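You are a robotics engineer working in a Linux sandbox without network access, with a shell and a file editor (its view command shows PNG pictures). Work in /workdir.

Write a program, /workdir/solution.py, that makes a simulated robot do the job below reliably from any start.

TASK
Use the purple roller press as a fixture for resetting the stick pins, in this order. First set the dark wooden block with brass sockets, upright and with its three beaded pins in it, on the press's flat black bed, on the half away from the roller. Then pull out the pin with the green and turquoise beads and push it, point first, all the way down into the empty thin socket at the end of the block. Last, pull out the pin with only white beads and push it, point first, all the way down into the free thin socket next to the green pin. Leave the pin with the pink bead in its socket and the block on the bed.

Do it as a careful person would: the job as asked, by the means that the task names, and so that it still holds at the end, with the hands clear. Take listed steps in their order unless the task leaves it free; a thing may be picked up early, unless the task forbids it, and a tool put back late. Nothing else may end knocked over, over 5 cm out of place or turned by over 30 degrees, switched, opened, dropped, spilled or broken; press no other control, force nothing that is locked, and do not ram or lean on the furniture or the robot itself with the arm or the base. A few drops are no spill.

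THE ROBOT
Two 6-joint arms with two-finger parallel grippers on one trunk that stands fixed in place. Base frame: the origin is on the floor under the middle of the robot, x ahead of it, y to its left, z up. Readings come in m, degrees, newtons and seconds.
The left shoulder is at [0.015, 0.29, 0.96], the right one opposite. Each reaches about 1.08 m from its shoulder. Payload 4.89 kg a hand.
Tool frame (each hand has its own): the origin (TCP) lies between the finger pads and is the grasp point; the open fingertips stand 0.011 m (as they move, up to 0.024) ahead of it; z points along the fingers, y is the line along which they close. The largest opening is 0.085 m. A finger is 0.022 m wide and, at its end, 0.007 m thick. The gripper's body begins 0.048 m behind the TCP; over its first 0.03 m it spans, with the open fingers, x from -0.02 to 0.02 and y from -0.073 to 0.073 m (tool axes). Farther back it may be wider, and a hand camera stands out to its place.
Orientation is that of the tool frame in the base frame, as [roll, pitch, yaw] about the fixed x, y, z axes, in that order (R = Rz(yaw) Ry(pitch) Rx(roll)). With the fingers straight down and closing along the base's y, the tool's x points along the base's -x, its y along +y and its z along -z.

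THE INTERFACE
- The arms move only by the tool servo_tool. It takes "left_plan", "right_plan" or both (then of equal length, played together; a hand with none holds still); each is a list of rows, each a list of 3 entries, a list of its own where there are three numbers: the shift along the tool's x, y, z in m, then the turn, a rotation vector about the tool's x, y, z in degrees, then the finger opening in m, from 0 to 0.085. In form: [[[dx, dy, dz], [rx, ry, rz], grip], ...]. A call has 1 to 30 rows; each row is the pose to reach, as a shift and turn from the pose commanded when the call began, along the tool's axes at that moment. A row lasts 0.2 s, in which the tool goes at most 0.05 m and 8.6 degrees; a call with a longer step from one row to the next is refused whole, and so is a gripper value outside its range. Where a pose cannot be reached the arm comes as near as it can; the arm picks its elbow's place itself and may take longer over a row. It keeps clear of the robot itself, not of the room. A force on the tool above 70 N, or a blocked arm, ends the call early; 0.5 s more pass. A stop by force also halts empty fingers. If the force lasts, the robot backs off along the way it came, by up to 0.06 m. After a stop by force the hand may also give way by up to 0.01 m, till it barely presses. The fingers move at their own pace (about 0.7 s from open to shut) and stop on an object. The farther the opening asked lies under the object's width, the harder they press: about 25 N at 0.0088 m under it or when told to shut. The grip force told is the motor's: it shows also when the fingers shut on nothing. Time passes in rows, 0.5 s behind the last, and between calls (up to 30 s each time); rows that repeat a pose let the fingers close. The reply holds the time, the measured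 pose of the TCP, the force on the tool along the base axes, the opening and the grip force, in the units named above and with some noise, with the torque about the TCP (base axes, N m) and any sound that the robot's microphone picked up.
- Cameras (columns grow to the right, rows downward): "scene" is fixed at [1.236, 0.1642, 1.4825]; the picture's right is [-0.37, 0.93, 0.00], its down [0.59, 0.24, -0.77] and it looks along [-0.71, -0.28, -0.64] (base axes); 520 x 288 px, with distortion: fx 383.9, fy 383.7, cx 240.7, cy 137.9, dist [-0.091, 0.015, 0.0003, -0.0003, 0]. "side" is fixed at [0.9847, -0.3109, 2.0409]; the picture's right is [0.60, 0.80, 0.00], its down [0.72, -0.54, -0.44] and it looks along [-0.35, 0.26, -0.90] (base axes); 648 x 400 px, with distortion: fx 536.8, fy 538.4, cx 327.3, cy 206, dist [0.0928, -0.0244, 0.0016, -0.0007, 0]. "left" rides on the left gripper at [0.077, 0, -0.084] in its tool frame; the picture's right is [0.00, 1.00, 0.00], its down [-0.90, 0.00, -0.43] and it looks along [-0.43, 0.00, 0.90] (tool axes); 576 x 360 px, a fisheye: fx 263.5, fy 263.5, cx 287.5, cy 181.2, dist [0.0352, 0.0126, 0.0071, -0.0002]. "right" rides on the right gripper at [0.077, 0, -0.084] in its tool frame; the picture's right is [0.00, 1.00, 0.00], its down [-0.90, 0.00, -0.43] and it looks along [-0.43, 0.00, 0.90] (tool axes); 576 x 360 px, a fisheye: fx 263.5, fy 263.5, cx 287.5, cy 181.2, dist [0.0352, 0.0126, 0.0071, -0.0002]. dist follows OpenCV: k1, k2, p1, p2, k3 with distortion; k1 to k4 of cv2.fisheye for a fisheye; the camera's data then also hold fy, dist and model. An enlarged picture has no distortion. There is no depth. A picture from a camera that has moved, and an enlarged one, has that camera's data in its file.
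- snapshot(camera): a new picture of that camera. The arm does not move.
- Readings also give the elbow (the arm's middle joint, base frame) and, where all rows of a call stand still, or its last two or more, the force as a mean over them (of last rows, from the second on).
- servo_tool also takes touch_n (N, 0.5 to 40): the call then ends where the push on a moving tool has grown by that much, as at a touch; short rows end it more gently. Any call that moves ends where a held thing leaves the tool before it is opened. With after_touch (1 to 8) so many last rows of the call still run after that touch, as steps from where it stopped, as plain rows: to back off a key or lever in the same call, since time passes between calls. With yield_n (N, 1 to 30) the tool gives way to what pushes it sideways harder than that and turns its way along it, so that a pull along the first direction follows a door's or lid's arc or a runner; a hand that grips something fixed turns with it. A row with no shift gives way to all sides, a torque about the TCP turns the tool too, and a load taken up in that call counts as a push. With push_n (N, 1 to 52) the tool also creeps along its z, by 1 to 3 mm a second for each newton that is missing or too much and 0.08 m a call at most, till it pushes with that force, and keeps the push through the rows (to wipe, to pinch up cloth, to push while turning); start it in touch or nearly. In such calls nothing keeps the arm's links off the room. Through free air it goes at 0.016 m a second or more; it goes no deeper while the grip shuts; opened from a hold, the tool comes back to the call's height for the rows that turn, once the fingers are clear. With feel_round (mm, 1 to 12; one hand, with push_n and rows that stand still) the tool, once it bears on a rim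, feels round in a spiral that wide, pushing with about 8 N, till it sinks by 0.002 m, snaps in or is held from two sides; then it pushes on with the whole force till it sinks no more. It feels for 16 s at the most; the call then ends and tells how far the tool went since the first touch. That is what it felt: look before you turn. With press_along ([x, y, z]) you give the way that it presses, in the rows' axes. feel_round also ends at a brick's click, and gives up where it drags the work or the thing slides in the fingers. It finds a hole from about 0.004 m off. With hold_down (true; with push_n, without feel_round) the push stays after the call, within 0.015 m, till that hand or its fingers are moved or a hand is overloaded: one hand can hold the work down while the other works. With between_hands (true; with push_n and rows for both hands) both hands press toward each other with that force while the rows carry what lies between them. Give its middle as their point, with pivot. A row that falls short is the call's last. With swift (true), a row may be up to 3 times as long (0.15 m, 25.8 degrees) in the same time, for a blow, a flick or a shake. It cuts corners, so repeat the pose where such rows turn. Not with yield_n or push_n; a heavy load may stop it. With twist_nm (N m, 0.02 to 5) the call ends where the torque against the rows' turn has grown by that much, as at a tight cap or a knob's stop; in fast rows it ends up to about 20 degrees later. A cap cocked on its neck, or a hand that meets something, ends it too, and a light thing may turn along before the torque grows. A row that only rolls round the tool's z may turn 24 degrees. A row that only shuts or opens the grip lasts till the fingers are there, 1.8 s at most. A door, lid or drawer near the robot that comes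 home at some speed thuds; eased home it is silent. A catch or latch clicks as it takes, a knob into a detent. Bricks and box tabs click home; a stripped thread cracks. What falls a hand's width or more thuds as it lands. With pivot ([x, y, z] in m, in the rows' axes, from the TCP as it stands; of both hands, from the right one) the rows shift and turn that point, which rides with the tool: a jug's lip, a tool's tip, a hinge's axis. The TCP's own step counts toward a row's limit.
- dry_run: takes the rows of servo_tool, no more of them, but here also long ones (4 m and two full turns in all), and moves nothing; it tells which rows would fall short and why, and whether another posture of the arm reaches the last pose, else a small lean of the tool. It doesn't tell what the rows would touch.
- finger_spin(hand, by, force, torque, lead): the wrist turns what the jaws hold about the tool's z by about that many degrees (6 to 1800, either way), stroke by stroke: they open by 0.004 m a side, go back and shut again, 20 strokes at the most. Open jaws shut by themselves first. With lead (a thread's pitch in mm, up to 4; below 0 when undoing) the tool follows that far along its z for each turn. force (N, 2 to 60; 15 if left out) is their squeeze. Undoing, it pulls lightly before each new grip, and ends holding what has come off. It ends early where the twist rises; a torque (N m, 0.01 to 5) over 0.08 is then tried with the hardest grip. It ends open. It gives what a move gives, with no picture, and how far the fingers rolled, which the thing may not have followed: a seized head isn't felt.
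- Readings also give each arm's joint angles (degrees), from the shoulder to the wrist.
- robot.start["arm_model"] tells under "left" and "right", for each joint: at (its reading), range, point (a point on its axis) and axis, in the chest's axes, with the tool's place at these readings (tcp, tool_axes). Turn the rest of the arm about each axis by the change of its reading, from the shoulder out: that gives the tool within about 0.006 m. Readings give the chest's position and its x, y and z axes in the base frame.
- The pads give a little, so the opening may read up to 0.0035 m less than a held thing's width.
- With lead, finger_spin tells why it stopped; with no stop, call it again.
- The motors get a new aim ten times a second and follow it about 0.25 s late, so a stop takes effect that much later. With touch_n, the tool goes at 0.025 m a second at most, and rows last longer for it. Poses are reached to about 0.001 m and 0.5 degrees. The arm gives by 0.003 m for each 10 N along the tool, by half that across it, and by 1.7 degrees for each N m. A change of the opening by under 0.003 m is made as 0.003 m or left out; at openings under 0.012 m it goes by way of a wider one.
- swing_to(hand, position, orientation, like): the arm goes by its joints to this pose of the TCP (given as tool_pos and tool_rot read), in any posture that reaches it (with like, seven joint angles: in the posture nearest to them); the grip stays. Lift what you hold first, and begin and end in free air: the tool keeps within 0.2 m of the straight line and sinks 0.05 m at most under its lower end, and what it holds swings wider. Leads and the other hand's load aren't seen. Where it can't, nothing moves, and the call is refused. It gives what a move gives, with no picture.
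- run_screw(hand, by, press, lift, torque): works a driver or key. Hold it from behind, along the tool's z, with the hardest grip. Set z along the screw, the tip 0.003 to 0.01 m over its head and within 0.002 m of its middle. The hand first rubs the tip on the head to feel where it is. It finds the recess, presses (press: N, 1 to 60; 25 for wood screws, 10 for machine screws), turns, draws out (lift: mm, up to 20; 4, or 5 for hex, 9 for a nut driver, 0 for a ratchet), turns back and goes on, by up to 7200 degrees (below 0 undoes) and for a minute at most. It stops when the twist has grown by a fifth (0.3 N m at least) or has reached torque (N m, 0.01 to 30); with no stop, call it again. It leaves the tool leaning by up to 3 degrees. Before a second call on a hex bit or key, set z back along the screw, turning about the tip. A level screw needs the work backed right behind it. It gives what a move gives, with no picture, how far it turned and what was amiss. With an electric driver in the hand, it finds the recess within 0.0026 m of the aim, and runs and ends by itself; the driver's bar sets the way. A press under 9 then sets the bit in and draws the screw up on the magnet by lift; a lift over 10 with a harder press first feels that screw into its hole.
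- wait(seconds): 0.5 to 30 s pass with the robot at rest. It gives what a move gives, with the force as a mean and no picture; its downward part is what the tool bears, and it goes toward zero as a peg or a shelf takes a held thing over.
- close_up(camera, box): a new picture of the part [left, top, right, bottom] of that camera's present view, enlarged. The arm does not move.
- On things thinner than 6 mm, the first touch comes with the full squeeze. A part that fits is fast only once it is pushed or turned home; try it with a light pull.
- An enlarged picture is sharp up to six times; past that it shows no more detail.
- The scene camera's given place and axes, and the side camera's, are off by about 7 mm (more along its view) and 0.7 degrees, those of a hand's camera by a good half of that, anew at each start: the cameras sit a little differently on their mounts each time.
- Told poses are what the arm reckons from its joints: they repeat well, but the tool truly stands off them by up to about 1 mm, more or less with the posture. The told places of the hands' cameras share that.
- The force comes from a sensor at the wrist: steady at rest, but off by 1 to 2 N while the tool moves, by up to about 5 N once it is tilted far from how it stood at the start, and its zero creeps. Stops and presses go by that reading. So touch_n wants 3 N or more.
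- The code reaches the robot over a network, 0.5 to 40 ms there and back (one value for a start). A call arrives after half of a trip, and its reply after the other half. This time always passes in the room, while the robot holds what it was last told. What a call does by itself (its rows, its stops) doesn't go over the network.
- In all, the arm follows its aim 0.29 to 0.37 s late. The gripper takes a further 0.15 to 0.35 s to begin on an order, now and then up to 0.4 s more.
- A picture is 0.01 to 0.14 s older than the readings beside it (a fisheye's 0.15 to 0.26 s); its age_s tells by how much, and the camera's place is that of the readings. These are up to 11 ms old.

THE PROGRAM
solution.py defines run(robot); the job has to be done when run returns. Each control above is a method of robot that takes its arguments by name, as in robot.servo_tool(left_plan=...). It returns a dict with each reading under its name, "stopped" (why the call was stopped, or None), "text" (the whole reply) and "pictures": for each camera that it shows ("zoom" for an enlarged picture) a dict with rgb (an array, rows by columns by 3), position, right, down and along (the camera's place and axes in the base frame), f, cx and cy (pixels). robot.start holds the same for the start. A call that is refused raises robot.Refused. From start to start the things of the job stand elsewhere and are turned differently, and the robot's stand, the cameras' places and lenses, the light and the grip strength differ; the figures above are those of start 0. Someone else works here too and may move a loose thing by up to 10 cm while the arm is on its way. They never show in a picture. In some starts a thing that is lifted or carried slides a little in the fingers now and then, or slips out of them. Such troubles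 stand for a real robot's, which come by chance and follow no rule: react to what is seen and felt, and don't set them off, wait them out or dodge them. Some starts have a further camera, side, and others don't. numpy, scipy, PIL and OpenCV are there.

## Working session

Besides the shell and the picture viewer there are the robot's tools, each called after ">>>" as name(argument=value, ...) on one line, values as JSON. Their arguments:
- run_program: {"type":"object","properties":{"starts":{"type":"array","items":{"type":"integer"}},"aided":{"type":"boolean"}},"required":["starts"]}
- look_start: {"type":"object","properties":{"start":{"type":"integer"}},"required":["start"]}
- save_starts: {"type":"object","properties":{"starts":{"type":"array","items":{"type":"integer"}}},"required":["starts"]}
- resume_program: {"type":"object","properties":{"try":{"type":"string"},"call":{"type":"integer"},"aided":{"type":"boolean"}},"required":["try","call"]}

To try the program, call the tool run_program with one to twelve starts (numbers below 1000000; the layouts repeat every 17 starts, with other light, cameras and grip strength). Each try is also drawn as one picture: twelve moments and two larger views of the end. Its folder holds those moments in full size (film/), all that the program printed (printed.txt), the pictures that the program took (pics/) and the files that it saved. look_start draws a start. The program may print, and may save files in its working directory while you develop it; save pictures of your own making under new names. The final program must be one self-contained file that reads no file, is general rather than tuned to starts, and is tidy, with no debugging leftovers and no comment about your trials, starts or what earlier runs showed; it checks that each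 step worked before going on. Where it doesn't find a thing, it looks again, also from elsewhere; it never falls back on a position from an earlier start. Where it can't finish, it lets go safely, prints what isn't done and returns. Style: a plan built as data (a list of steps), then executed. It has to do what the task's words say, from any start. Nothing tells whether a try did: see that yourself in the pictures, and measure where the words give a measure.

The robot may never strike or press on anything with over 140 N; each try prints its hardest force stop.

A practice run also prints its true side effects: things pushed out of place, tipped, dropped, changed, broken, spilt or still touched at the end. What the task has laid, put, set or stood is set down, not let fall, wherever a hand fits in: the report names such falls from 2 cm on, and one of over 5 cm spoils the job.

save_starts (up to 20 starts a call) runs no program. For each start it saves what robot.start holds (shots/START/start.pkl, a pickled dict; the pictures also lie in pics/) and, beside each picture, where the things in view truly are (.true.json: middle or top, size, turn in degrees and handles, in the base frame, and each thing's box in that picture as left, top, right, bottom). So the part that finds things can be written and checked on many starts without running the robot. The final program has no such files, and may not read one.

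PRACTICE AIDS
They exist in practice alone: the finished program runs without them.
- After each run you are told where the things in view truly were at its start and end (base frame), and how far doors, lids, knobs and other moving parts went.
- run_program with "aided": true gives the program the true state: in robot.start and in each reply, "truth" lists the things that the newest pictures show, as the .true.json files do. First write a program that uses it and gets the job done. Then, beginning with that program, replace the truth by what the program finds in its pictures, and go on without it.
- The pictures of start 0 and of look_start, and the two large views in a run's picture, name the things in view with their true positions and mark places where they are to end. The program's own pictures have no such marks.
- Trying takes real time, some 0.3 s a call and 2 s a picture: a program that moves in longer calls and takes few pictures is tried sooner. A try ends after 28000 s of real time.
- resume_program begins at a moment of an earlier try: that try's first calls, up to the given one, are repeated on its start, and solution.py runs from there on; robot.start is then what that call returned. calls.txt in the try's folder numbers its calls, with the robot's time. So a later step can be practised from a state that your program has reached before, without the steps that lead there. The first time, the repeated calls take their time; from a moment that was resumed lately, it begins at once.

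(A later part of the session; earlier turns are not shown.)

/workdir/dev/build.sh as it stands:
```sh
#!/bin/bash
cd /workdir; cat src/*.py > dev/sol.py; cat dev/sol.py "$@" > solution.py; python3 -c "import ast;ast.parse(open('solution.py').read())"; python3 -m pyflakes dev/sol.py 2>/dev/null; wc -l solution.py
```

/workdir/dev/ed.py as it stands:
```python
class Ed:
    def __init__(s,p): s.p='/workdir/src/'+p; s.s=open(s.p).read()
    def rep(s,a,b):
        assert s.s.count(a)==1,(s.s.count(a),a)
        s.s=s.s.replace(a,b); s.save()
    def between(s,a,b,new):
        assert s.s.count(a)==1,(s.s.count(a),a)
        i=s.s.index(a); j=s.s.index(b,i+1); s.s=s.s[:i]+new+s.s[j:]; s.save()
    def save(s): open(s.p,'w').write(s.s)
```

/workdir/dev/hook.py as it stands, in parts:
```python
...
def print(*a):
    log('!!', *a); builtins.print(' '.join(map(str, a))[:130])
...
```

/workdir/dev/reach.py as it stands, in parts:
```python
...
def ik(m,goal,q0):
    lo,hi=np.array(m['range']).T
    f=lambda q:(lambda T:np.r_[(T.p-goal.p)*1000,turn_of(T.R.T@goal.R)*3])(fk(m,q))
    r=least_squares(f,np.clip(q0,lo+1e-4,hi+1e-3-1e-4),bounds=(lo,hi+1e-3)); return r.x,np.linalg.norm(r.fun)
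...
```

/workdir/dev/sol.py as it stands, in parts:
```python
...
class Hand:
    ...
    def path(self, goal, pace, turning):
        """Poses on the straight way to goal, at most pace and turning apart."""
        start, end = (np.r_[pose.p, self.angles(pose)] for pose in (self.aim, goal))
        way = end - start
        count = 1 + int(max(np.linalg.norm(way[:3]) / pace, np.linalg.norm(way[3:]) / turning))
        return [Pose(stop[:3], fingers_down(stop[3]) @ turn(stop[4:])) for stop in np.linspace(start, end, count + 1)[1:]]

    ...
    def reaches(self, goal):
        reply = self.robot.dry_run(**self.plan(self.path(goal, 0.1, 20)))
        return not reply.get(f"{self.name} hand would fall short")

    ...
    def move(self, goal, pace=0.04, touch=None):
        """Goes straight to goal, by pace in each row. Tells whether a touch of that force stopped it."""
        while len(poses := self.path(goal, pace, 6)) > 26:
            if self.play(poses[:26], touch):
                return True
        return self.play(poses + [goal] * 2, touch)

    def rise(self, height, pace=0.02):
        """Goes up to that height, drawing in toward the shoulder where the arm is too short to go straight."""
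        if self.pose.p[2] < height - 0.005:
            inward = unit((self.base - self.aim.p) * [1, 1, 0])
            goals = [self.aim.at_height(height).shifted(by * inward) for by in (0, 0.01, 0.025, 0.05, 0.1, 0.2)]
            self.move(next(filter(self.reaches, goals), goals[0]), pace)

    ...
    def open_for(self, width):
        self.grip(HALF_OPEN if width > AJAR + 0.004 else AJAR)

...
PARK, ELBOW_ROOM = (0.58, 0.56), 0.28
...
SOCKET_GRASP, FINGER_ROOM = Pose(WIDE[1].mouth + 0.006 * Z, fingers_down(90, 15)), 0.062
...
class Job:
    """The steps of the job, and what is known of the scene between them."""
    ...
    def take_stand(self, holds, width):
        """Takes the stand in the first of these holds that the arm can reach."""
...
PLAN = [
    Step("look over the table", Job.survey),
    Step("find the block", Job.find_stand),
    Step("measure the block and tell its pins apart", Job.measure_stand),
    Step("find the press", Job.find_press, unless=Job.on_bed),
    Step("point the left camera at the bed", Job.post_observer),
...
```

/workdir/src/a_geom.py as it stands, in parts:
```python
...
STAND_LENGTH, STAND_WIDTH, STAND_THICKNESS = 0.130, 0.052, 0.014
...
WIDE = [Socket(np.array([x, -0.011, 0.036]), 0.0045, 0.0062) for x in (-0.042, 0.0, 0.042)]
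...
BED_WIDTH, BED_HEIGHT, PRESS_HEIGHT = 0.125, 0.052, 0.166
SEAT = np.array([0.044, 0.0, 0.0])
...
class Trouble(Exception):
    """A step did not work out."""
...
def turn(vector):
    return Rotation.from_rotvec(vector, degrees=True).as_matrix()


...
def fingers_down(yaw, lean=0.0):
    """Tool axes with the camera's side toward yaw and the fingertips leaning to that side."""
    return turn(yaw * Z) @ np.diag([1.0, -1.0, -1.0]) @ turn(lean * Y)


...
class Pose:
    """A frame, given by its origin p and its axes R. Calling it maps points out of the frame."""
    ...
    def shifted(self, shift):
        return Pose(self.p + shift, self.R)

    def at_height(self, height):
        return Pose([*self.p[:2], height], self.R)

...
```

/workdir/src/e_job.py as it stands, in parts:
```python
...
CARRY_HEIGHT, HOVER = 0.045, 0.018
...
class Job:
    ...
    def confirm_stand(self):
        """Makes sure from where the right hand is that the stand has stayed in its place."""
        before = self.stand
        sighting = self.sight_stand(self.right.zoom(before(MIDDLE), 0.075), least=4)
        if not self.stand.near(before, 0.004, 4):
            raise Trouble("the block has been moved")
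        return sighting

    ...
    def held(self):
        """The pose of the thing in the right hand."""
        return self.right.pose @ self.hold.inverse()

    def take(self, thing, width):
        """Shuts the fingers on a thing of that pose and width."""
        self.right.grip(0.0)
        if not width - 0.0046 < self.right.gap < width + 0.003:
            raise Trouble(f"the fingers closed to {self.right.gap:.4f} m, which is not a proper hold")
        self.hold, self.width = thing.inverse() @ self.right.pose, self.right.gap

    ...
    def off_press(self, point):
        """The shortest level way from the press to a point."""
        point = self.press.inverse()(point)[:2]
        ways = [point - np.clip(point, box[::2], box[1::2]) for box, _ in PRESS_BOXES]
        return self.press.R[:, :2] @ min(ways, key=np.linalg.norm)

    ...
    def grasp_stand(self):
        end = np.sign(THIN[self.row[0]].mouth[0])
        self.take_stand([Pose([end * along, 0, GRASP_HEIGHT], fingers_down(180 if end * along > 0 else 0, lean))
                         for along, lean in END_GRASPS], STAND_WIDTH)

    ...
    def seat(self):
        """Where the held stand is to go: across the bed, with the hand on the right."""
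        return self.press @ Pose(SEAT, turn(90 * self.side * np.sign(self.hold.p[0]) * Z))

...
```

```bash
cd /workdir; cp -r src dev/src_endgrasp; cat > dev/sock.py <<'EOF'

def _grasp(self): self.take_stand([SOCKET_GRASP], 2 * WIDE[1].outer)
def _seat(self): return self.press @ Pose(SEAT, turn(-90 * Z))
Job.seat = _seat
PLAN[:] = [s._replace(action=_grasp) if s.what == 'grasp the block' else s for s in PLAN]
EOF
dev/build.sh dev/sock.py dev/hook.py
for f in runs/009*/log.txt runs/010*/log.txt; do echo -n "$f: "; awk '/== carry_stand/{p=1} /== inspect/{p=0} p' $f | grep "fit_stand S" | sed 's/.* t\([0-9.]*\) .*/\1/' | tr '\n' ' '; echo; done
```

```text
1150 solution.py
runs/009_start205/log.txt: 
runs/009_start206/log.txt: 0.3 0.4 4.8 0.3 1.8 0.2 
runs/009_start207/log.txt: 0.5 0.2 0.3 0.2 0.4 0.2 
runs/009_start208/log.txt: 0.1 0.2 0.5 0.2 0.1 0.1 
runs/009_start209/log.txt: 0.3 0.2 
runs/009_start210/log.txt: 0.3 0.4 0.3 0.1 0.1 0.0 
runs/009_start211/log.txt: 0.4 0.2 0.4 0.3 0.4 0.3 
runs/009_start212/log.txt: 0.1 0.3 0.4 0.3 0.4 0.0 1.2 0.4 0.6 0.4 
runs/009_start213/log.txt: 0.1 2.0 0.1 0.1 0.1 0.2 
runs/009_start214/log.txt: 0.4 0.3 0.6 0.2 0.2 0.4 
runs/010_start215/log.txt: 0.1 0.1 0.1 0.2 0.2 0.1 
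runs/010_start216/log.txt: 0.1 0.4 0.0 0.2 0.0 0.1 
runs/010_start217/log.txt: 0.2 0.2 0.2 0.3 0.2 0.2 
runs/010_start218/log.txt: 0.3 0.5 4.1 0.3 0.3 0.3 
runs/010_start219/log.txt: 0.1 0.2 0.4 0.3 0.3 0.2 
runs/010_start220/log.txt: 0.1 0.1 0.4 0.2 0.2 0.3 
runs/010_start222/log.txt: 0.4 4.6 1.8 0.5 0.5 0.2 
runs/010_start226/log.txt: 0.3 0.1 0.1 0.3 0.2 0.2 
```

>>> run_program(starts=[0,3,5,212], aided=true)

```text
start 0: the program ran to its end; ended at 179 s after 124 calls; force stops 0; side effects: none; picture: runs/013_start0/film.png
truly, at the start (base frame, m): stick pin stand middle [0.691, -0.097, 0.78], turned 169.0 degrees; bed of the roller press top [0.628, 0.172, 0.812], turned -45.0 degrees; beaded stick pin middle [0.673, -0.109, 0.812], turned 170.0 degrees; narrow socket of the pin stand top [0.644, -0.102, 0.774], turned 169.0 degrees; beaded stick pin middle [0.732, -0.12, 0.812], turned 169.0 degrees; narrow socket of the pin stand top [0.674, -0.108, 0.774], turned 169.0 degrees; spray bottle trigger middle [0.405, 0.276, 0.985], turned to -0.0 degrees (shut 0.0, open 20.0); press bed middle [0.637, 0.181, 0.806], slid to 0.0 (shut 0.0, open 0.165); sprung roller yoke middle [0.695, 0.239, 0.853], slid to -0.0 (shut 0.0, open 0.009); sponge middle [0.46, 0.177, 0.776]; press roller middle [0.695, 0.239, 0.832], turned to -0.0 degrees (shut 0.0, open 360.0); roller press middle [0.696, 0.237, 0.843], turned -45.0 degrees; press crank middle [0.779, 0.155, 0.833], turned to 0.0 degrees (shut 0.0, open 360.0); spray bottle middle [0.396, 0.311, 0.895], turned 105.0 degrees; beaded stick pin middle [0.703, -0.115, 0.812], turned 170.0 degrees; rubber stamp middle [0.849, -0.283, 0.774], turned -45.0 degrees
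truly, at the end (base frame, m): stick pin stand middle [0.606, 0.148, 0.832], turned -45.0 degrees; bed of the roller press top [0.628, 0.172, 0.812], turned -45.0 degrees; beaded stick pin middle [0.645, 0.126, 0.864], turned -47.0 degrees; narrow socket of the pin stand top [0.647, 0.126, 0.826], turned -45.0 degrees; beaded stick pin middle [0.625, 0.149, 0.864], turned -47.0 degrees; narrow socket of the pin stand top [0.626, 0.147, 0.826], turned -45.0 degrees; spray bottle trigger middle [0.405, 0.276, 0.985], turned to -0.0 degrees (shut 0.0, open 20.0); beaded stick pin middle [0.606, 0.17, 0.864], turned -45.0 degrees; sprung roller yoke middle [0.695, 0.239, 0.853], slid to -0.0 (shut 0.0, open 0.009); spray bottle middle [0.396, 0.311, 0.895], turned 105.0 degrees; press roller middle [0.695, 0.239, 0.832], turned to -0.0 degrees (shut 0.0, open 360.0); press bed middle [0.637, 0.181, 0.806], slid to 0.0 (shut 0.0, open 0.165); roller press middle [0.696, 0.237, 0.843], turned -45.0 degrees; press crank middle [0.779, 0.155, 0.833], turned to 0.0 degrees (shut 0.0, open 360.0); sponge middle [0.46, 0.177, 0.776]; chain-nose pliers middle [0.544, 0.463, 0.764], turned 37.0 degrees
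truly, parts that move: spray bottle trigger turns from 0 (shut) to 20 (open) degrees: -0 at the start, -0 to -0 on the way, -0 at the end; press bed slides from 0 (shut) to 165 (open) mm: 0 at the start, 0 to 0 on the way, 0 at the end; sprung roller yoke slides from 0 (shut) to 9 (open) mm: -0 at the start, -0 to -0 on the way, -0 at the end; press roller turns from 0 (shut) to 360 (open) degrees: -0 at the start, -0 to -0 on the way, -0 at the end; press crank turns from 0 (shut) to 360 (open) degrees: 0 at the start, 0 to 0 on the way, 0 at the end; pliers arm turns from 0 (shut) to 26 (open) degrees: -0 at the start, -0 to -0 on the way, -0 at the end
Done: the block is on the bed, with the green pin at its end and the white pin next to that.

start 3: the program ran to its end; ended at 176 s after 124 calls; force stops 0; side effects: none; picture: runs/013_start3/film.png
truly, at the start (base frame, m): stick pin stand middle [0.767, -0.121, 0.78], turned -110.0 degrees; bed of the roller press top [0.664, 0.137, 0.812], turned -45.0 degrees; beaded stick pin middle [0.776, -0.141, 0.812], turned -110.0 degrees; narrow socket of the pin stand top [0.765, -0.168, 0.774], turned -110.0 degrees; beaded stick pin middle [0.796, -0.084, 0.812], turned -110.0 degrees; narrow socket of the pin stand top [0.775, -0.14, 0.774], turned -110.0 degrees; spray bottle trigger middle [0.441, 0.241, 0.985], turned to -0.0 degrees (shut 0.0, open 20.0); spray bottle middle [0.431, 0.276, 0.895], turned 105.0 degrees; sprung roller yoke middle [0.73, 0.203, 0.853], slid to -0.0 (shut 0.0, open 0.009); sponge middle [0.495, 0.142, 0.776]; press bed middle [0.672, 0.145, 0.806], slid to 0.0 (shut 0.0, open 0.165); press roller middle [0.73, 0.203, 0.832], turned to -0.0 degrees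 (shut 0.0, open 360.0); roller press middle [0.732, 0.202, 0.843], turned -45.0 degrees; press crank middle [0.814, 0.12, 0.833], turned to 0.0 degrees (shut 0.0, open 360.0); chain-nose pliers middle [0.579, 0.428, 0.764], turned 37.0 degrees; beaded stick pin middle [0.786, -0.112, 0.812], turned -110.0 degrees
truly, at the end (base frame, m): stick pin stand middle [0.64, 0.114, 0.832], turned -44.0 degrees; bed of the roller press top [0.664, 0.137, 0.812], turned -45.0 degrees; beaded stick pin middle [0.68, 0.093, 0.864], turned -43.0 degrees; narrow socket of the pin stand top [0.682, 0.092, 0.826], turned -44.0 degrees; beaded stick pin middle [0.661, 0.112, 0.864], turned -46.0 degrees; narrow socket of the pin stand top [0.661, 0.113, 0.826], turned -44.0 degrees; spray bottle trigger middle [0.441, 0.241, 0.985], turned to -0.0 degrees (shut 0.0, open 20.0); beaded stick pin middle [0.637, 0.134, 0.864], turned -40.0 degrees; sprung roller yoke middle [0.73, 0.203, 0.853], slid to -0.0 (shut 0.0, open 0.009); spray bottle middle [0.431, 0.276, 0.895], turned 105.0 degrees; press roller middle [0.73, 0.203, 0.832], turned to -0.0 degrees (shut 0.0, open 360.0); press bed middle [0.672, 0.145, 0.806], slid to 0.0 (shut 0.0, open 0.165); roller press middle [0.732, 0.202, 0.843], turned -45.0 degrees; press crank middle [0.814, 0.12, 0.833], turned to 0.0 degrees (shut 0.0, open 360.0); sponge middle [0.495, 0.142, 0.776]; chain-nose pliers middle [0.579, 0.428, 0.764], turned 37.0 degrees
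truly, parts that move: spray bottle trigger turns from 0 (shut) to 20 (open) degrees: -0 at the start, -0 to -0 on the way, -0 at the end; sprung roller yoke slides from 0 (shut) to 9 (open) mm: -0 at the start, -0 to -0 on the way, -0 at the end; press bed slides from 0 (shut) to 165 (open) mm: 0 at the start, 0 to 0 on the way, 0 at the end; press roller turns from 0 (shut) to 360 (open) degrees: -0 at the start, -0 to -0 on the way, -0 at the end; press crank turns from 0 (shut) to 360 (open) degrees: 0 at the start, 0 to 0 on the way, 0 at the end; pliers arm turns from 0 (shut) to 26 (open) degrees: -0 at the start, -0 to -0 on the way, -0 at the end
Done: the block is on the bed, with the green pin at its end and the white pin next to that.

start 5: the program ran to its end; ended at 173 s after 124 calls; force stops 0; side effects: none; picture: runs/013_start5/film.png
truly, at the start (base frame, m): stick pin stand middle [0.811, -0.255, 0.78], turned -21.0 degrees; bed of the roller press top [0.699, 0.102, 0.812], turned -45.0 degrees; beaded stick pin middle [0.831, -0.246, 0.812], turned -21.0 degrees; narrow socket of the pin stand top [0.858, -0.258, 0.774], turned -21.0 degrees; beaded stick pin middle [0.775, -0.224, 0.812], turned -21.0 degrees; narrow socket of the pin stand top [0.83, -0.247, 0.774], turned -21.0 degrees; spray bottle trigger middle [0.476, 0.205, 0.985], turned to -0.0 degrees (shut 0.0, open 20.0); spray bottle middle [0.467, 0.241, 0.895], turned 105.0 degrees; sponge middle [0.53, 0.106, 0.776]; press bed middle [0.708, 0.11, 0.806], slid to 0.0 (shut 0.0, open 0.165); sprung roller yoke middle [0.766, 0.168, 0.853], slid to -0.0 (shut 0.0, open 0.009); press roller middle [0.766, 0.168, 0.832], turned to -0.0 degrees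 (shut 0.0, open 360.0); roller press middle [0.767, 0.167, 0.843], turned -45.0 degrees; press crank middle [0.849, 0.084, 0.833], turned to 0.0 degrees (shut 0.0, open 360.0); beaded stick pin middle [0.802, -0.235, 0.812], turned -21.0 degrees; chain-nose pliers middle [0.614, 0.393, 0.764], turned 37.0 degrees
truly, at the end (base frame, m): stick pin stand middle [0.676, 0.079, 0.832], turned -45.0 degrees; bed of the roller press top [0.699, 0.102, 0.812], turned -45.0 degrees; beaded stick pin middle [0.72, 0.058, 0.864], turned -57.0 degrees; narrow socket of the pin stand top [0.718, 0.057, 0.826], turned -45.0 degrees; beaded stick pin middle [0.697, 0.08, 0.864], turned -46.0 degrees; narrow socket of the pin stand top [0.697, 0.078, 0.826], turned -45.0 degrees; spray bottle trigger middle [0.476, 0.205, 0.985], turned to -0.0 degrees (shut 0.0, open 20.0); beaded stick pin middle [0.674, 0.101, 0.864], turned -43.0 degrees; sprung roller yoke middle [0.766, 0.168, 0.853], slid to -0.0 (shut 0.0, open 0.009); spray bottle middle [0.467, 0.241, 0.895], turned 105.0 degrees; press roller middle [0.766, 0.168, 0.832], turned to -0.0 degrees (shut 0.0, open 360.0); press bed middle [0.708, 0.11, 0.806], slid to 0.0 (shut 0.0, open 0.165); roller press middle [0.767, 0.167, 0.843], turned -45.0 degrees; press crank middle [0.849, 0.084, 0.833], turned to 0.0 degrees (shut 0.0, open 360.0); sponge middle [0.53, 0.106, 0.776]; chain-nose pliers middle [0.614, 0.393, 0.764], turned 37.0 degrees
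truly, parts that move: spray bottle trigger turns from 0 (shut) to 20 (open) degrees: -0 at the start, -0 to -0 on the way, -0 at the end; press bed slides from 0 (shut) to 165 (open) mm: 0 at the start, 0 to 0 on the way, 0 at the end; sprung roller yoke slides from 0 (shut) to 9 (open) mm: -0 at the start, -0 to -0 on the way, -0 at the end; press roller turns from 0 (shut) to 360 (open) degrees: -0 at the start, -0 to -0 on the way, -0 at the end; press crank turns from 0 (shut) to 360 (open) degrees: 0 at the start, 0 to 0 on the way, 0 at the end; pliers arm turns from 0 (shut) to 26 (open) degrees: -0 at the start, -0 to -0 on the way, -0 at the end
Done: the block is on the bed, with the green pin at its end and the white pin next to that.

start 212: the program ran to its end; ended at 231 s after 165 calls; force stops 0; side effects: none; picture: runs/013_start212/film.png
truly, at the start (base frame, m): stick pin stand middle [0.736, -0.214, 0.78], turned 95.0 degrees; bed of the roller press top [0.664, 0.066, 0.812], turned -45.0 degrees; beaded stick pin middle [0.719, -0.2, 0.812], turned 95.0 degrees; narrow socket of the pin stand top [0.718, -0.17, 0.774], turned 95.0 degrees; beaded stick pin middle [0.725, -0.26, 0.812], turned 95.0 degrees; narrow socket of the pin stand top [0.721, -0.2, 0.774], turned 95.0 degrees; spray bottle trigger middle [0.441, 0.17, 0.985], turned to -0.0 degrees (shut 0.0, open 20.0); sprung roller yoke middle [0.73, 0.133, 0.853], slid to -0.0 (shut 0.0, open 0.009); press roller middle [0.73, 0.133, 0.832], turned to -0.0 degrees (shut 0.0, open 360.0); roller press middle [0.732, 0.131, 0.843], turned -45.0 degrees; press bed middle [0.672, 0.075, 0.806], slid to 0.0 (shut 0.0, open 0.165); spray bottle middle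 [0.431, 0.205, 0.895], turned 105.0 degrees; press crank middle [0.814, 0.049, 0.833], turned to 0.0 degrees (shut 0.0, open 360.0); sponge middle [0.495, 0.071, 0.776]; beaded stick pin middle [0.722, -0.231, 0.812], turned 95.0 degrees; chain-nose pliers middle [0.579, 0.357, 0.764], turned 37.0 degrees
truly, at the end (base frame, m): stick pin stand middle [0.64, 0.043, 0.832], turned -45.0 degrees; bed of the roller press top [0.664, 0.066, 0.812], turned -45.0 degrees; beaded stick pin middle [0.682, 0.019, 0.864], turned -24.0 degrees; narrow socket of the pin stand top [0.682, 0.021, 0.826], turned -45.0 degrees; beaded stick pin middle [0.659, 0.041, 0.864], turned -36.0 degrees; narrow socket of the pin stand top [0.661, 0.042, 0.826], turned -45.0 degrees; spray bottle trigger middle [0.441, 0.17, 0.985], turned to -0.0 degrees (shut 0.0, open 20.0); beaded stick pin middle [0.641, 0.065, 0.864], turned -38.0 degrees; sprung roller yoke middle [0.73, 0.133, 0.853], slid to -0.0 (shut 0.0, open 0.009); spray bottle middle [0.431, 0.205, 0.895], turned 105.0 degrees; press roller middle [0.73, 0.133, 0.832], turned to -0.0 degrees (shut 0.0, open 360.0); press bed middle [0.672, 0.075, 0.806], slid to 0.0 (shut 0.0, open 0.165); roller press middle [0.732, 0.131, 0.843], turned -45.0 degrees; press crank middle [0.814, 0.049, 0.833], turned to 0.0 degrees (shut 0.0, open 360.0); sponge middle [0.495, 0.071, 0.776]; chain-nose pliers middle [0.579, 0.357, 0.764], turned 37.0 degrees
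truly, parts that move: spray bottle trigger turns from 0 (shut) to 20 (open) degrees: -0 at the start, -0 to -0 on the way, -0 at the end; sprung roller yoke slides from 0 (shut) to 9 (open) mm: -0 at the start, -0 to -0 on the way, -0 at the end; press roller turns from 0 (shut) to 360 (open) degrees: -0 at the start, -0 to -0 on the way, -0 at the end; press bed slides from 0 (shut) to 165 (open) mm: 0 at the start, 0 to 0 on the way, 0 at the end; press crank turns from 0 (shut) to 360 (open) degrees: 0 at the start, 0 to 0 on the way, 0 at the end; pliers arm turns from 0 (shut) to 26 (open) degrees: -0 at the start, -0 to -0 on the way, -0 at the end
Could not carry the block to the press: stopped in row 5 (right hand): the held thing left the tool; the commanded pose is now the
Done: the block is on the bed, with the green pin at its end and the white pin next to that.
```

```bash
cd /workdir; for s in 0 3 5 212; do echo "=== $s"; awk '/== carry_stand/{p=1} /== inspect|== survey/{p=0} p' runs/013_start$s/log.txt | grep " r \[\|^     T" | sed "s/, ('beaded.*//; s/\] \[.* F/] F/" | cut -c1-110 | awk '/^     T/{printf "%s", $0; next} {printf "\n%s", $0}' | head -14; echo; done
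```

```text
=== 0

  #42 62.5 r [0.6926, -0.0853, 0.847] F [-0.1, 0.4, -0.7] gap 0.0129      T [('stick ', [0.69, -0.097, 0.826], 170.0, 0)
  #44 65.4 r [0.5581, -0.0021, 0.8467] F [-0.4, -0.1, -1.9] gap 0.0129      T [('stick ', [0.556, -0.014, 0.825], 170.0, 0)
  #46 71.5 r [0.5512, -0.0161, 0.847] F [0.4, 0.1, -0.8] gap 0.0129      T [('stick ', [0.548, -0.005, 0.825], 15.0, 0)
  #47 74.6 r [0.5481, -0.0213, 0.8468] F [0.3, -0.2, -0.4] gap 0.0129      T [('stick ', [0.556, -0.013, 0.825], -45.0, 0)
  #49 76.9 r [0.5161, 0.0584, 0.8716] F [0.4, 0.1, -0.6] gap 0.0129      T [('stick ', [0.525, 0.067, 0.85], -45.0, 2)
  #52 80.2 r [0.5961, 0.1388, 0.8722] F [0.0, -0.1, -1.1] gap 0.0129      T [('stick ', [0.605, 0.148, 0.851], -45.0, 0)
  #54 81.8 r [0.5961, 0.139, 0.864] F [-0.2, 0.5, -1.2] gap 0.0129      T [('stick ', [0.605, 0.148, 0.842], -45.0, 0)
  #55 84.5 r [0.5967, 0.1394, 0.8534] F [-0.4, 0.1, 0.9] gap 0.0129 stopped in row 10 (right hand): the force      T [('stick ', [0.606, 0.148, 0.832], -45.0, 0)
  #57 86.5 r [0.5967, 0.1394, 0.8534] F [-0.3, 0.3, -0.1] gap 0.022 
  #59 88.8 r [0.5965, 0.1391, 0.9033] F [-0.3, 0.5, 0.1] gap 0.022 
  #61 91.0 r [0.5965, 0.1389, 0.9862] F [0.1, -0.2, 0.2] gap 0.022 
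=== 3

  #42 61.0 r [0.7569, -0.1187, 0.8476] F [1.6, -0.9, -2.2] gap 0.0129      T [('stick ', [0.766, -0.122, 0.825], -109.0, 0)
  #44 64.1 r [0.5853, -0.045, 0.8473] F [1.4, -1.1, -2.0] gap 0.0129      T [('stick ', [0.595, -0.049, 0.825], -109.0, 0)
  #46 70.1 r [0.5856, -0.0508, 0.8468] F [0.0, 0.5, -0.7] gap 0.0129      T [('stick ', [0.575, -0.052, 0.824], 98.0, 2)
  #47 75.9 r [0.5862, -0.0564, 0.8475] F [1.1, 0.4, 1.0] gap 0.0129      T [('stick ', [0.593, -0.049, 0.825], -44.0, 2)
  #49 78.1 r [0.5535, 0.0241, 0.8723] F [1.4, -0.2, 1.3] gap 0.0129      T [('stick ', [0.561, 0.032, 0.85], -44.0, 0)
  #52 81.3 r [0.6327, 0.1058, 0.8721] F [0.5, -0.4, 1.1] gap 0.0129      T [('stick ', [0.64, 0.114, 0.849], -44.0, 4)
  #54 82.9 r [0.6316, 0.1048, 0.8647] F [0.7, -0.5, 0.7] gap 0.0129      T [('stick ', [0.64, 0.114, 0.842], -44.0, 3)
  #55 85.2 r [0.6321, 0.105, 0.8558] F [1.0, -0.9, 0.9] gap 0.0129 stopped in row 9 (right hand): the force on     T [('stick ', [0.641, 0.114, 0.833], -44.0, 2)
  #57 87.2 r [0.6321, 0.105, 0.856] F [0.9, -0.8, 2.4] gap 0.0221      T [('stick ', [0.64, 0.114, 0.832], -44.0, 0)
  #59 89.4 r [0.6316, 0.1051, 0.9062] F [1.0, 0.4, 1.2] gap 0.0221      T [('stick ', [0.64, 0.114, 0.832], -44.0, 0)
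  #61 91.5 r [0.6317, 0.1052, 0.987] F [0.8, -0.8, 2.0] gap 0.0221 
=== 5

  #43 65.5 r [0.8071, -0.2659, 0.8476] F [-0.4, 0.2, -0.9] gap 0.0127      T [('stick ', [0.811, -0.255, 0.825], -21.0, 0)
  #45 69.3 r [0.6235, -0.0943, 0.8467] F [-0.1, -0.9, -0.5] gap 0.0127      T [('stick ', [0.627, -0.083, 0.824], -22.0, 3)
  #47 71.3 r [0.6175, -0.0919, 0.8468] F [-0.2, -0.7, 0.0] gap 0.0127      T [('stick ', [0.626, -0.083, 0.824], -45.0, 0)
  #49 73.5 r [0.5864, -0.01, 0.8718] F [-0.2, -0.6, -1.1] gap 0.0127      T [('stick ', [0.596, -0.001, 0.849], -45.0, 1)     T [('stick ', [0.596, -0.001, 0.849], -45.0, 1)
  #52 76.7 r [0.6668, 0.0697, 0.8721] F [-1.1, -1.3, -0.8] gap 0.0127      T [('stick ', [0.676, 0.079, 0.85], -45.0, 1)
  #54 78.3 r [0.6676, 0.0689, 0.8649] F [-0.7, -1.0, -0.5] gap 0.0127      T [('stick ', [0.676, 0.078, 0.842], -45.0, 1)
  #55 80.9 r [0.6677, 0.0696, 0.8544] F [0.4, -1.3, 1.4] gap 0.0127 stopped in row 10 (right hand): the force      T [('stick ', [0.677, 0.079, 0.832], -45.0, 0)
  #57 82.9 r [0.6677, 0.0696, 0.8544] F [0.2, -1.4, 0.9] gap 0.0224      T [('stick ', [0.676, 0.079, 0.832], -45.0, 0)
  #59 85.1 r [0.6674, 0.0694, 0.9045] F [-0.3, -0.9, -0.1] gap 0.0224 
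  #61 87.2 r [0.6669, 0.0694, 0.9864] F [0.4, -0.8, -0.7] gap 0.0224 
=== 212

  #42 60.5 r [0.7478, -0.2126, 0.847] F [-0.3, 0.5, 0.6] gap 0.0 stopped in row 5 (right hand): the held thing     T [('stick ', [0.749, -0.214, 0.78], 96.0, 0)
  #43 62.4 r [0.7478, -0.2125, 0.8471] F [-0.1, 0.4, 0.5] gap 0.0221      T [('stick ', [0.741, -0.212, 0.78], 88.0, 0)
  #45 64.7 r [0.7475, -0.2126, 0.8976] F [-0.1, 0.8, 0.3] gap 0.0221 
  #47 66.8 r [0.7478, -0.2124, 0.9863] F [0.0, 0.5, 1.0] gap 0.0221 
  #84 119.4 r [0.753, -0.2119, 0.8471] F [0.2, 0.6, -0.3] gap 0.0127      T [('stick ', [0.741, -0.213, 0.825], 88.0, 0)
  #86 122.5 r [0.6022, -0.1181, 0.8467] F [0.5, 0.1, -0.5] gap 0.0127      T [('stick ', [0.59, -0.119, 0.825], 88.0, 0)
  #88 128.3 r [0.584, -0.1275, 0.8469] F [0.8, 0.3, -2.0] gap 0.0127      T [('stick ', [0.594, -0.12, 0.824], -45.0, 4)
  #90 130.5 r [0.5496, -0.0471, 0.8722] F [1.5, -0.8, -2.5] gap 0.0127      T [('stick ', [0.56, -0.038, 0.85], -45.0, 0)
  #93 133.7 r [0.6292, 0.0339, 0.8721] F [1.2, -0.1, -2.2] gap 0.0127      T [('stick ', [0.64, 0.043, 0.85], -45.0, 0)
  #95 135.3 r [0.6294, 0.0341, 0.8643] F [1.2, 0.2, -1.9] gap 0.0127      T [('stick ', [0.64, 0.043, 0.842], -45.0, 0)
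  #96 138.0 r [0.6296, 0.0338, 0.8541] F [1.3, -0.2, -0.8] gap 0.0127 stopped in row 11 (right hand): the forc     T [('stick ', [0.641, 0.043, 0.832], -45.0, 0)
  #98 140.0 r [0.6296, 0.0338, 0.8541] F [1.3, 0.1, -0.9] gap 0.0221      T [('stick ', [0.641, 0.043, 0.832], -45.0, 0)
  #100 142.3 r [0.6295, 0.0336, 0.904] F [1.0, 0.1, -1.7] gap 0.0221 
```

View /workdir/runs/013_start0/film.png

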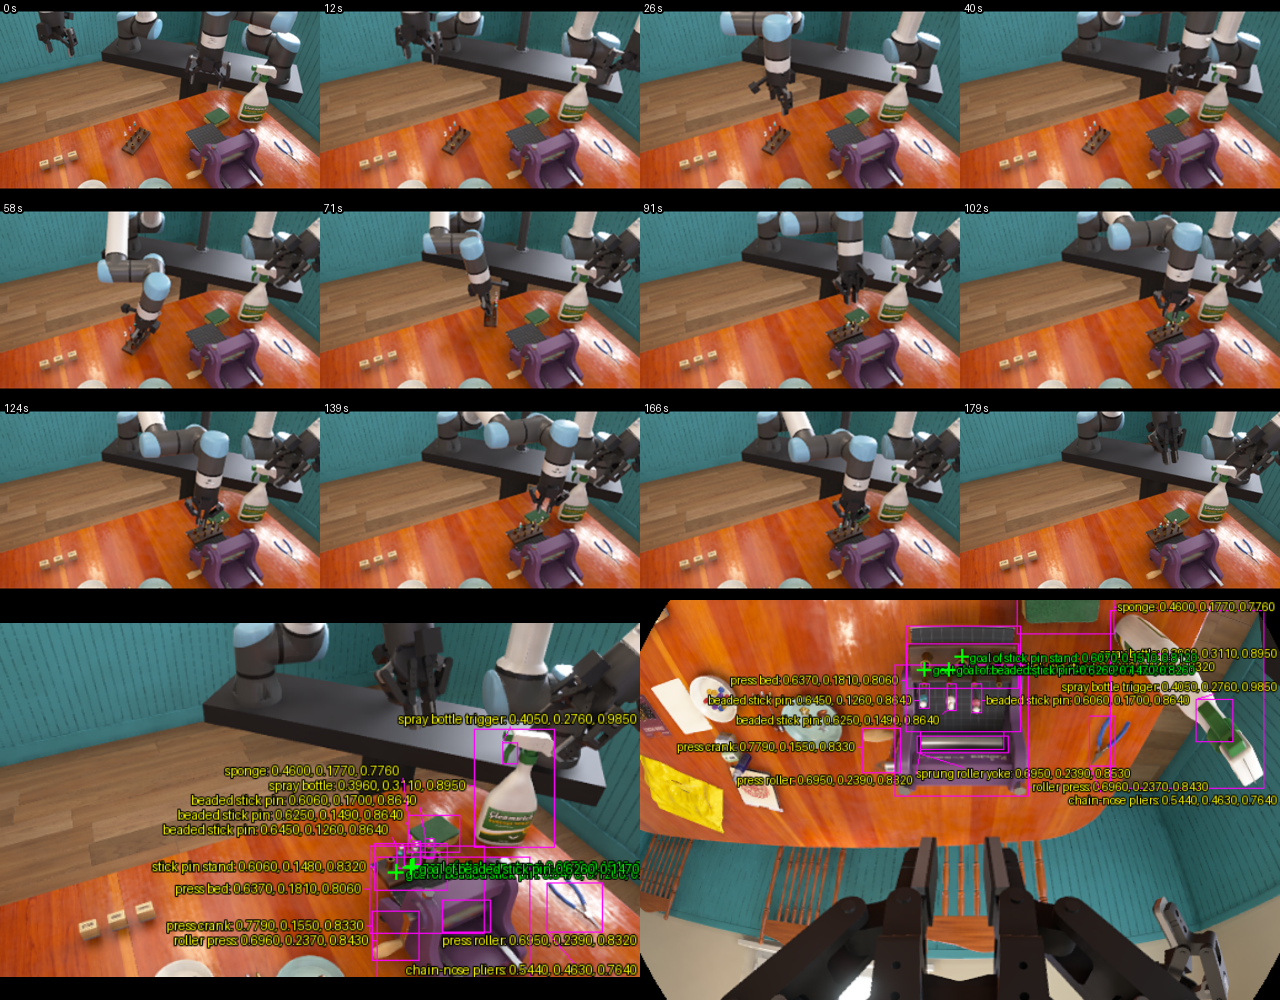

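```bash
cd /workdir; cat dev/reach.py; cat dev/stats.py; cat dev/util.py
```

```text
import sys; sys.path.insert(0,'dev')
from util import *
def fk(m,q):
    T=Pose([0,0,0])
    for at,pt,ax,a in zip(m['at'],m['point'],m['axis'],q):
        R=turn(np.array(ax)*(a-at)); T=T@Pose(np.array(pt)-R@pt,R)
    return T@Pose(m['tcp'],np.array(m['tool_axes']).T)
def ik(m,goal,q0):
    lo,hi=np.array(m['range']).T
    f=lambda q:(lambda T:np.r_[(T.p-goal.p)*1000,turn_of(T.R.T@goal.R)*3])(fk(m,q))
    r=least_squares(f,np.clip(q0,lo+1e-4,hi+1e-3-1e-4),bounds=(lo,hi+1e-3)); return r.x,np.linalg.norm(r.fun)
if __name__=='__main__':
  for s in list(range(17))+list(range(117,137)):
    st=pickle.load(open(f'shots/{s}/start.pkl','rb')); m=st['arm_model']['right']
    if s==0: print(m)
    tr={}
    for f in glob.glob(f'shots/{s}/**/*.true.json',recursive=True):
        j=json.load(open(f)); j=j if isinstance(j,list) else j.get('things',j)
        for t in j: tr[t['name']]=t
    t=tr.get('stick pin stand'); b=tr.get('bed of the roller press')
    if not t: print(s,'none'); continue
    S=Pose(np.array(t['centre'])-0.02*Z,turn(t['yaw']*Z)); o=''
    for lean in (18,):
        g=Pose(S([0.038,0,0.024])-[0,0,0.96],fingers_down(S.yaw+180,lean))
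        best=min((ik(m,g,np.r_[m['at'][:6],w]) for w in(-120,0,120)),key=lambda x:x[1]); o+=f' {best[0].round(0)} {best[1]:.1f}'
    P=Pose(np.array(b['top'])-0.078*unit(X+Y),turn(45*Z)) if b else None
    print(s,S.p,round(S.yaw),P.inverse()(S.p)[:2] if P else '',o, np.array(st['left_tool_pos']),np.array(st['right_tool_pos']))
import sys,re,glob,numpy as np
for d in sorted(sum((glob.glob('runs/'+a+'*') for a in sys.argv[1:]),[])):
    L=open(d+'/log.txt').read().split('\n')
    heads=np.array([np.array(re.search(r'\[(.*)\]',l)[1].split(),float) for l in L if l.startswith('     head')])
    hs=np.sort(heads,1); top=hs[:,-1]
    sh=[float(l.split()[1]) for l in L if l.startswith('     shaft')]
    step=None; tilts=[]; none=0; few=9; looks=0
    for l in L:
        if l.startswith('=='): step=l.split()[1]
        if 'fit_stand S' in l:
            few=min(few,l.split(']')[0].count(',')+1)
            if step in('carry_stand','lower_stand'): tilts.append(float(re.search(r' t([\d.]+)',l)[1]))
        if 'fit_stand None' in l and step not in('find_stand','measure_stand'): none+=1
        if 'close_up' in l and step=='find_stand': looks+=1
    cp=[(np.array(re.search(r'P\[(.*?)\]',l)[1].split(),float),float(re.search(r' t([\d.]+)',l)[1])) for l in L if 'cross_planes' in l]
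    g=lambda k:[l for l in L if k in l]
    print(d[5:],'tab',g('table_height')[0].split()[1][:5],'looks',looks,'cal',re.search(r'P\[.*?([\d.]+) *\].*, ([\d.]+)\)',g('fit_mount')[0]).groups(),
      f'head {top[top>.35].min():.2f}/{max(top[top<=.35].max(initial=0),hs[:,-2].max()):.2f}',f'shaft {min(sh[::2],default=0)} {min(sh[1::2],default=0)}','none',none,'few',few,'sag',[t for t in tilts if t>1],
      'pins',' '.join(f'{1000*np.hypot((p[0]+.06)%.03-.015,p[1]-.014):.1f}/{t:.0f}'+('*' if p[2]<.04 else '') for p,t in cp),'!!',len(g('!!'))-1)
import re,json,glob,pickle,time,sys
from sol import *
np.set_printoptions(precision=2,suppress=True,linewidth=170)
def logposes(d):
    P=[]
    for l in open(d+'/log.txt'):
        m=re.match(r'[\d.]+ (left|right) \[(.*?)\] \[(.*?)\]',l)
        if m: P.append((m[1],Pose(np.array(m[2].split(),float),Rotation.from_euler('xyz',np.array(m[3].split(),float),degrees=True).as_matrix())))
    return P
def toolfor(P,pic):
    return min(P,key=lambda q:np.linalg.norm(q[1](LENS)-pic['position']))
def loadpic(f):
    p=json.load(open(f[:-4]+'.json')); p={k:(np.array(v) if isinstance(v,list) else v) for k,v in p.items()}; p['rgb']=cv2.imread(f)[:,:,::-1]; return p
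def shots(d):
    S=pickle.load(open(d+'/shots.pkl','rb'))[2:]; fs=[f for f in sorted(glob.glob(d+'/pics/*.png')) if '/000_' not in f]
    assert len(S)==len(fs),(len(S),len(fs))
    step={};cur=None
    for l in open(d+'/log.txt'):
        if l.startswith('=='): cur=l.split()[1]
        m=re.match(r'  #(\d+)',l)
        if m: step[int(m[1])]=cur
    for s,f in zip(S,fs):
        s['f']=f; s['step']=step[s['n']]
        s['view']=lambda s=s:View(loadpic(s['f']),s['tool'] and Pose(*s['tool']),s['mount'],s['gap'])
        for k in('press','stand','hold'): s[k]=s['state'].get(k) and Pose(*s['state'][k])
    return S
```

```bash
cd /workdir; cat > dev/reach2.py <<'EOF'
import sys; sys.path.insert(0,'dev')
from reach import *
m=pickle.load(open('shots/117/start.pkl','rb'))['arm_model']['right']
def ok(g):
    g=g.shifted(-0.96*Z)
    return any(ik(m,g,np.r_[m['at'][:6],w])[1]<1.5 for w in(0,-120,120))
def holdok(S,hold):
    ready=S@hold.shifted([*0.2*hold.p[:2],0.09]); above=Pose(ready.p,fingers_down(ready.yaw)).at_height(0.956)
    return all(map(ok,(above,ready,S@hold)))
H={'S':SOCKET_GRASP,'E':Pose([0.038,0,0.024],fingers_down(180,18)),'O':Pose([-0.062,0,0.024],fingers_down(0,30))}
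print('     ',' '.join(f'{y:4d}' for y in range(-180,180,30)))
for x,y in ((.85,-.25),(.88,-.25),(.92,-.25),(.95,-.25),(.98,-.25),(1.01,-.25),(.6,-.05),(.55,.1)):
    print(x,y,' '.join(f"{''.join(k for k,h in H.items() if holdok(Pose([x,y,.76],turn(a*Z)),h)):>4}" for a in range(-180,180,30)))
EOF
python3 dev/reach2.py
```

```text
Still running in the background as job /tmp/bash_jobs.1000/c750b117449b (pid 3708).
```

```bash
cat /tmp/bash_jobs.1000/c750b117449b/stdout; kill -- -$(cat /tmp/bash_jobs.1000/c750b117449b/pid); cd /workdir; nproc; sed -i 's/bounds=(lo,hi+1e-3))/bounds=(lo,hi+1e-3),max_nfev=25)/' dev/reach.py; sed -i 's/return any(ik.*/return ik(m,g,np.r_[m["at"][:6],wrap(180-g.yaw+m["at"][6])])[1]<1.5/' dev/reach2.py; OMP_NUM_THREADS=1 OPENBLAS_NUM_THREADS=1 timeout 500 python3 -u dev/reach2.py
```

```text
2
      -180 -150 -120  -90  -60  -30    0   30   60   90  120  150
0.85 -0.25                                                            
0.88 -0.25                                                            
0.92 -0.25                                                            
0.95 -0.25                                                            
0.98 -0.25                                                            
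1.01 -0.25                                                            
0.6 -0.05                                                            
0.55 0.1                                                            
```

```bash
cd /workdir; cat > dev/rch.py <<'EOF'

def run(robot):
    job=Job(robot); h=job.right
    job.left.rise(1.12); job.left.move(Pose([*PARK,1.12],fingers_down(180)))
    h.move(Pose([.75,-.25,1.0],fingers_down(180)))
    def holdok(S,hold):
        ready=S@hold.shifted([*0.2*hold.p[:2],0.09]); above=Pose(ready.p,fingers_down(ready.yaw)).at_height(0.956)
        return all(map(h.reaches,(above,ready,S@hold)))
    H={'S':SOCKET_GRASP,'E':Pose([0.038,0,0.024],fingers_down(180,18)),'O':Pose([-0.062,0,0.024],fingers_down(0,30))}
    print('         ',' '.join(f'{y:4d}' for y in range(-180,180,45)))
    for x,y in ((.85,-.25),(.88,-.25),(.92,-.25),(.95,-.25),(.98,-.25),(1.01,-.25),(.55,.1)):
        print(x,y,' '.join(f"{''.join(k for k,g in H.items() if holdok(Pose([x,y,.76],turn(a*Z)),g)) or '-':>4}" for a in range(-180,180,45)))
EOF
dev/build.sh dev/rch.py
```

```text
1090 solution.py
```

>>> run_program(starts=[2], aided=true)

```text
start 2: the program ran to its end; ended at 13 s after 362 calls; force stops 0; side effects: none; picture: runs/014_start2/film.png
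truly, at the start (base frame, m): stick pin stand middle [0.918, -0.253, 0.78], turned 137.0 degrees; bed of the roller press top [0.664, 0.137, 0.812], turned -45.0 degrees; narrow socket of the pin stand top [0.875, -0.233, 0.774], turned 137.0 degrees; beaded stick pin middle [0.94, -0.295, 0.812], turned 137.0 degrees; narrow socket of the pin stand top [0.897, -0.253, 0.774], turned 137.0 degrees; spray bottle trigger middle [0.441, 0.24, 0.985], turned to -0.0 degrees (shut 0.0, open 20.0); press bed middle [0.672, 0.145, 0.806], slid to 0.0 (shut 0.0, open 0.165); sprung roller yoke middle [0.73, 0.203, 0.853], slid to -0.0 (shut 0.0, open 0.009); press roller middle [0.73, 0.203, 0.832], turned to -0.0 degrees (shut 0.0, open 360.0); sponge middle [0.495, 0.141, 0.776]; roller press middle [0.732, 0.202, 0.843], turned -45.0 degrees; spray bottle middle [0.431, 0.276, 0.895], turned 105.0 degrees; press crank middle [0.814, 0.119, 0.833], turned to 0.0 degrees (shut 0.0, open 360.0); chain-nose pliers middle [0.579, 0.428, 0.764], turned 37.0 degrees; beaded stick pin middle [0.918, -0.275, 0.812], turned 137.0 degrees; pliers arm middle [0.551, 0.44, 0.764], turned to -0.0 degrees (shut 0.0, open 26.0)
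truly, at the end (base frame, m): stick pin stand middle [0.918, -0.253, 0.78], turned 137.0 degrees; bed of the roller press top [0.664, 0.137, 0.812], turned -45.0 degrees; beaded stick pin middle [0.896, -0.254, 0.812], turned 137.0 degrees; narrow socket of the pin stand top [0.875, -0.233, 0.774], turned 137.0 degrees; beaded stick pin middle [0.94, -0.295, 0.812], turned 137.0 degrees; narrow socket of the pin stand top [0.897, -0.253, 0.774], turned 137.0 degrees; beaded stick pin middle [0.918, -0.275, 0.812], turned 137.0 degrees; rubber stamp middle [0.884, -0.318, 0.774], turned -45.0 degrees; rubber stamp middle [0.919, -0.354, 0.774], turned -45.0 degrees; glass bead middle [0.965, -0.169, 0.768], turned -45.0 degrees; glass bead middle [0.978, -0.167, 0.77], turned 114.0 degrees; rubber stamp middle [0.955, -0.389, 0.774], turned -45.0 degrees; glass bead middle [0.975, -0.153, 0.768], turned -45.0 degrees; bead dish middle [0.99, -0.177, 0.77], turned -45.0 degrees; glass bead middle [0.999, -0.155, 0.77], turned -37.0 degrees; flower charm middle [0.909, -0.008, 0.766], turned -16.0 degrees
truly, parts that move: spray bottle trigger turns from 0 (shut) to 20 (open) degrees: -0 at the start, -0 to -0 on the way, -0 at the end; press bed slides from 0 (shut) to 165 (open) mm: 0 at the start, 0 to 0 on the way, 0 at the end; sprung roller yoke slides from 0 (shut) to 9 (open) mm: -0 at the start, -0 to -0 on the way, -0 at the end; press roller turns from 0 (shut) to 360 (open) degrees: -0 at the start, -0 to -0 on the way, -0 at the end; press crank turns from 0 (shut) to 360 (open) degrees: 0 at the start, 0 to 0 on the way, 0 at the end; pliers arm turns from 0 (shut) to 26 (open) degrees: -0 at the start, -0 to -0 on the way, -0 at the end
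          -180 -135  -90  -45    0   45   90  135
0.85 -0.25   SE   SE  SEO  SEO   SO   SO  SEO   SE
0.88 -0.25   SE   SE  SEO  SEO   SO   SO   EO   SE
0.92 -0.25   SE   SE   SE   SO   SO    O   EO    E
0.95 -0.25    E    E    S   SO    O    O    O    E
0.98 -0.25    E    -    -    O    O    O    -    -
1.01 -0.25    -    -    -    -    -    -    -    -
0.55 0.1  SEO   SE  SEO  SEO  SEO  SEO  SEO  SEO
```

```bash
cd /workdir/dev; python3 - <<'EOF'
from ed import Ed
e=Ed('e_job.py')
e.between('# Ways to take the stand, all','CARRY_HEIGHT, HOVER','''# Ways to take the stand, best first, as the tool's pose in its frame and the width held. All lean away from
# the pins: by the middle wide socket, across an end whose thin socket is empty, across the very tip of an end.
Grasp = namedtuple("Grasp", "hold width needs_empty", defaults=[()])
GRASPS = [Grasp(Pose(WIDE[1].mouth + 0.006 * Z, fingers_down(90, 15)), 2 * WIDE[1].outer),
          Grasp(Pose([0.038, 0, 0.024], fingers_down(180, 18)), STAND_WIDTH, needs_empty=[3]),
          Grasp(Pose([-0.038, 0, 0.024], fingers_down(0, 18)), STAND_WIDTH, needs_empty=[0]),
          Grasp(Pose([0.062, 0, 0.024], fingers_down(180, 30)), STAND_WIDTH),
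          Grasp(Pose([-0.062, 0, 0.024], fingers_down(0, 30)), STAND_WIDTH)]
''')
e.between('    def off_press(self, point):','    def sight_held_stand','''    def grasp_stand(self):
        """Takes the stand in the first way that the pins allow and the arm reaches."""
        hand = self.right
        for hold, width, needs_empty in GRASPS:
            ready = self.stand @ hold.shifted([*0.2 * hold.p[:2], 0.09])
            above = Pose(ready.p, fingers_down(ready.yaw)).at_height(self.table + PRESS_HEIGHT + 0.03)
            if (all(self.pins[socket] is None for socket in needs_empty)
                    and all(map(hand.reaches, (above, ready, self.stand @ hold)))):
                break
        else:
            raise Trouble("the block is out of reach")
        hand.move(above)
        hand.open_for(width)
        hand.move(ready, pace=0.02)
        self.confirm_stand()
        if hand.move(self.stand @ hold, pace=0.005, touch=6):
            raise Trouble("the hand met something on its way to the block")
        self.confirm_stand()
        self.take(self.stand, width)

''')
e.between('    def seat(self):','    def carry_height','''    def seat(self):
        """Where the held stand is to go: across the bed, the way round that has the hand's camera toward the robot."""
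        seats = [self.press @ Pose(SEAT, turn(yaw * Z)) for yaw in (90, -90)]
        return min(seats, key=lambda seat: (seat @ self.hold).R[0, 0])

''')
EOF
./build.sh dev/hook.py
```

```text
1126 solution.py
```

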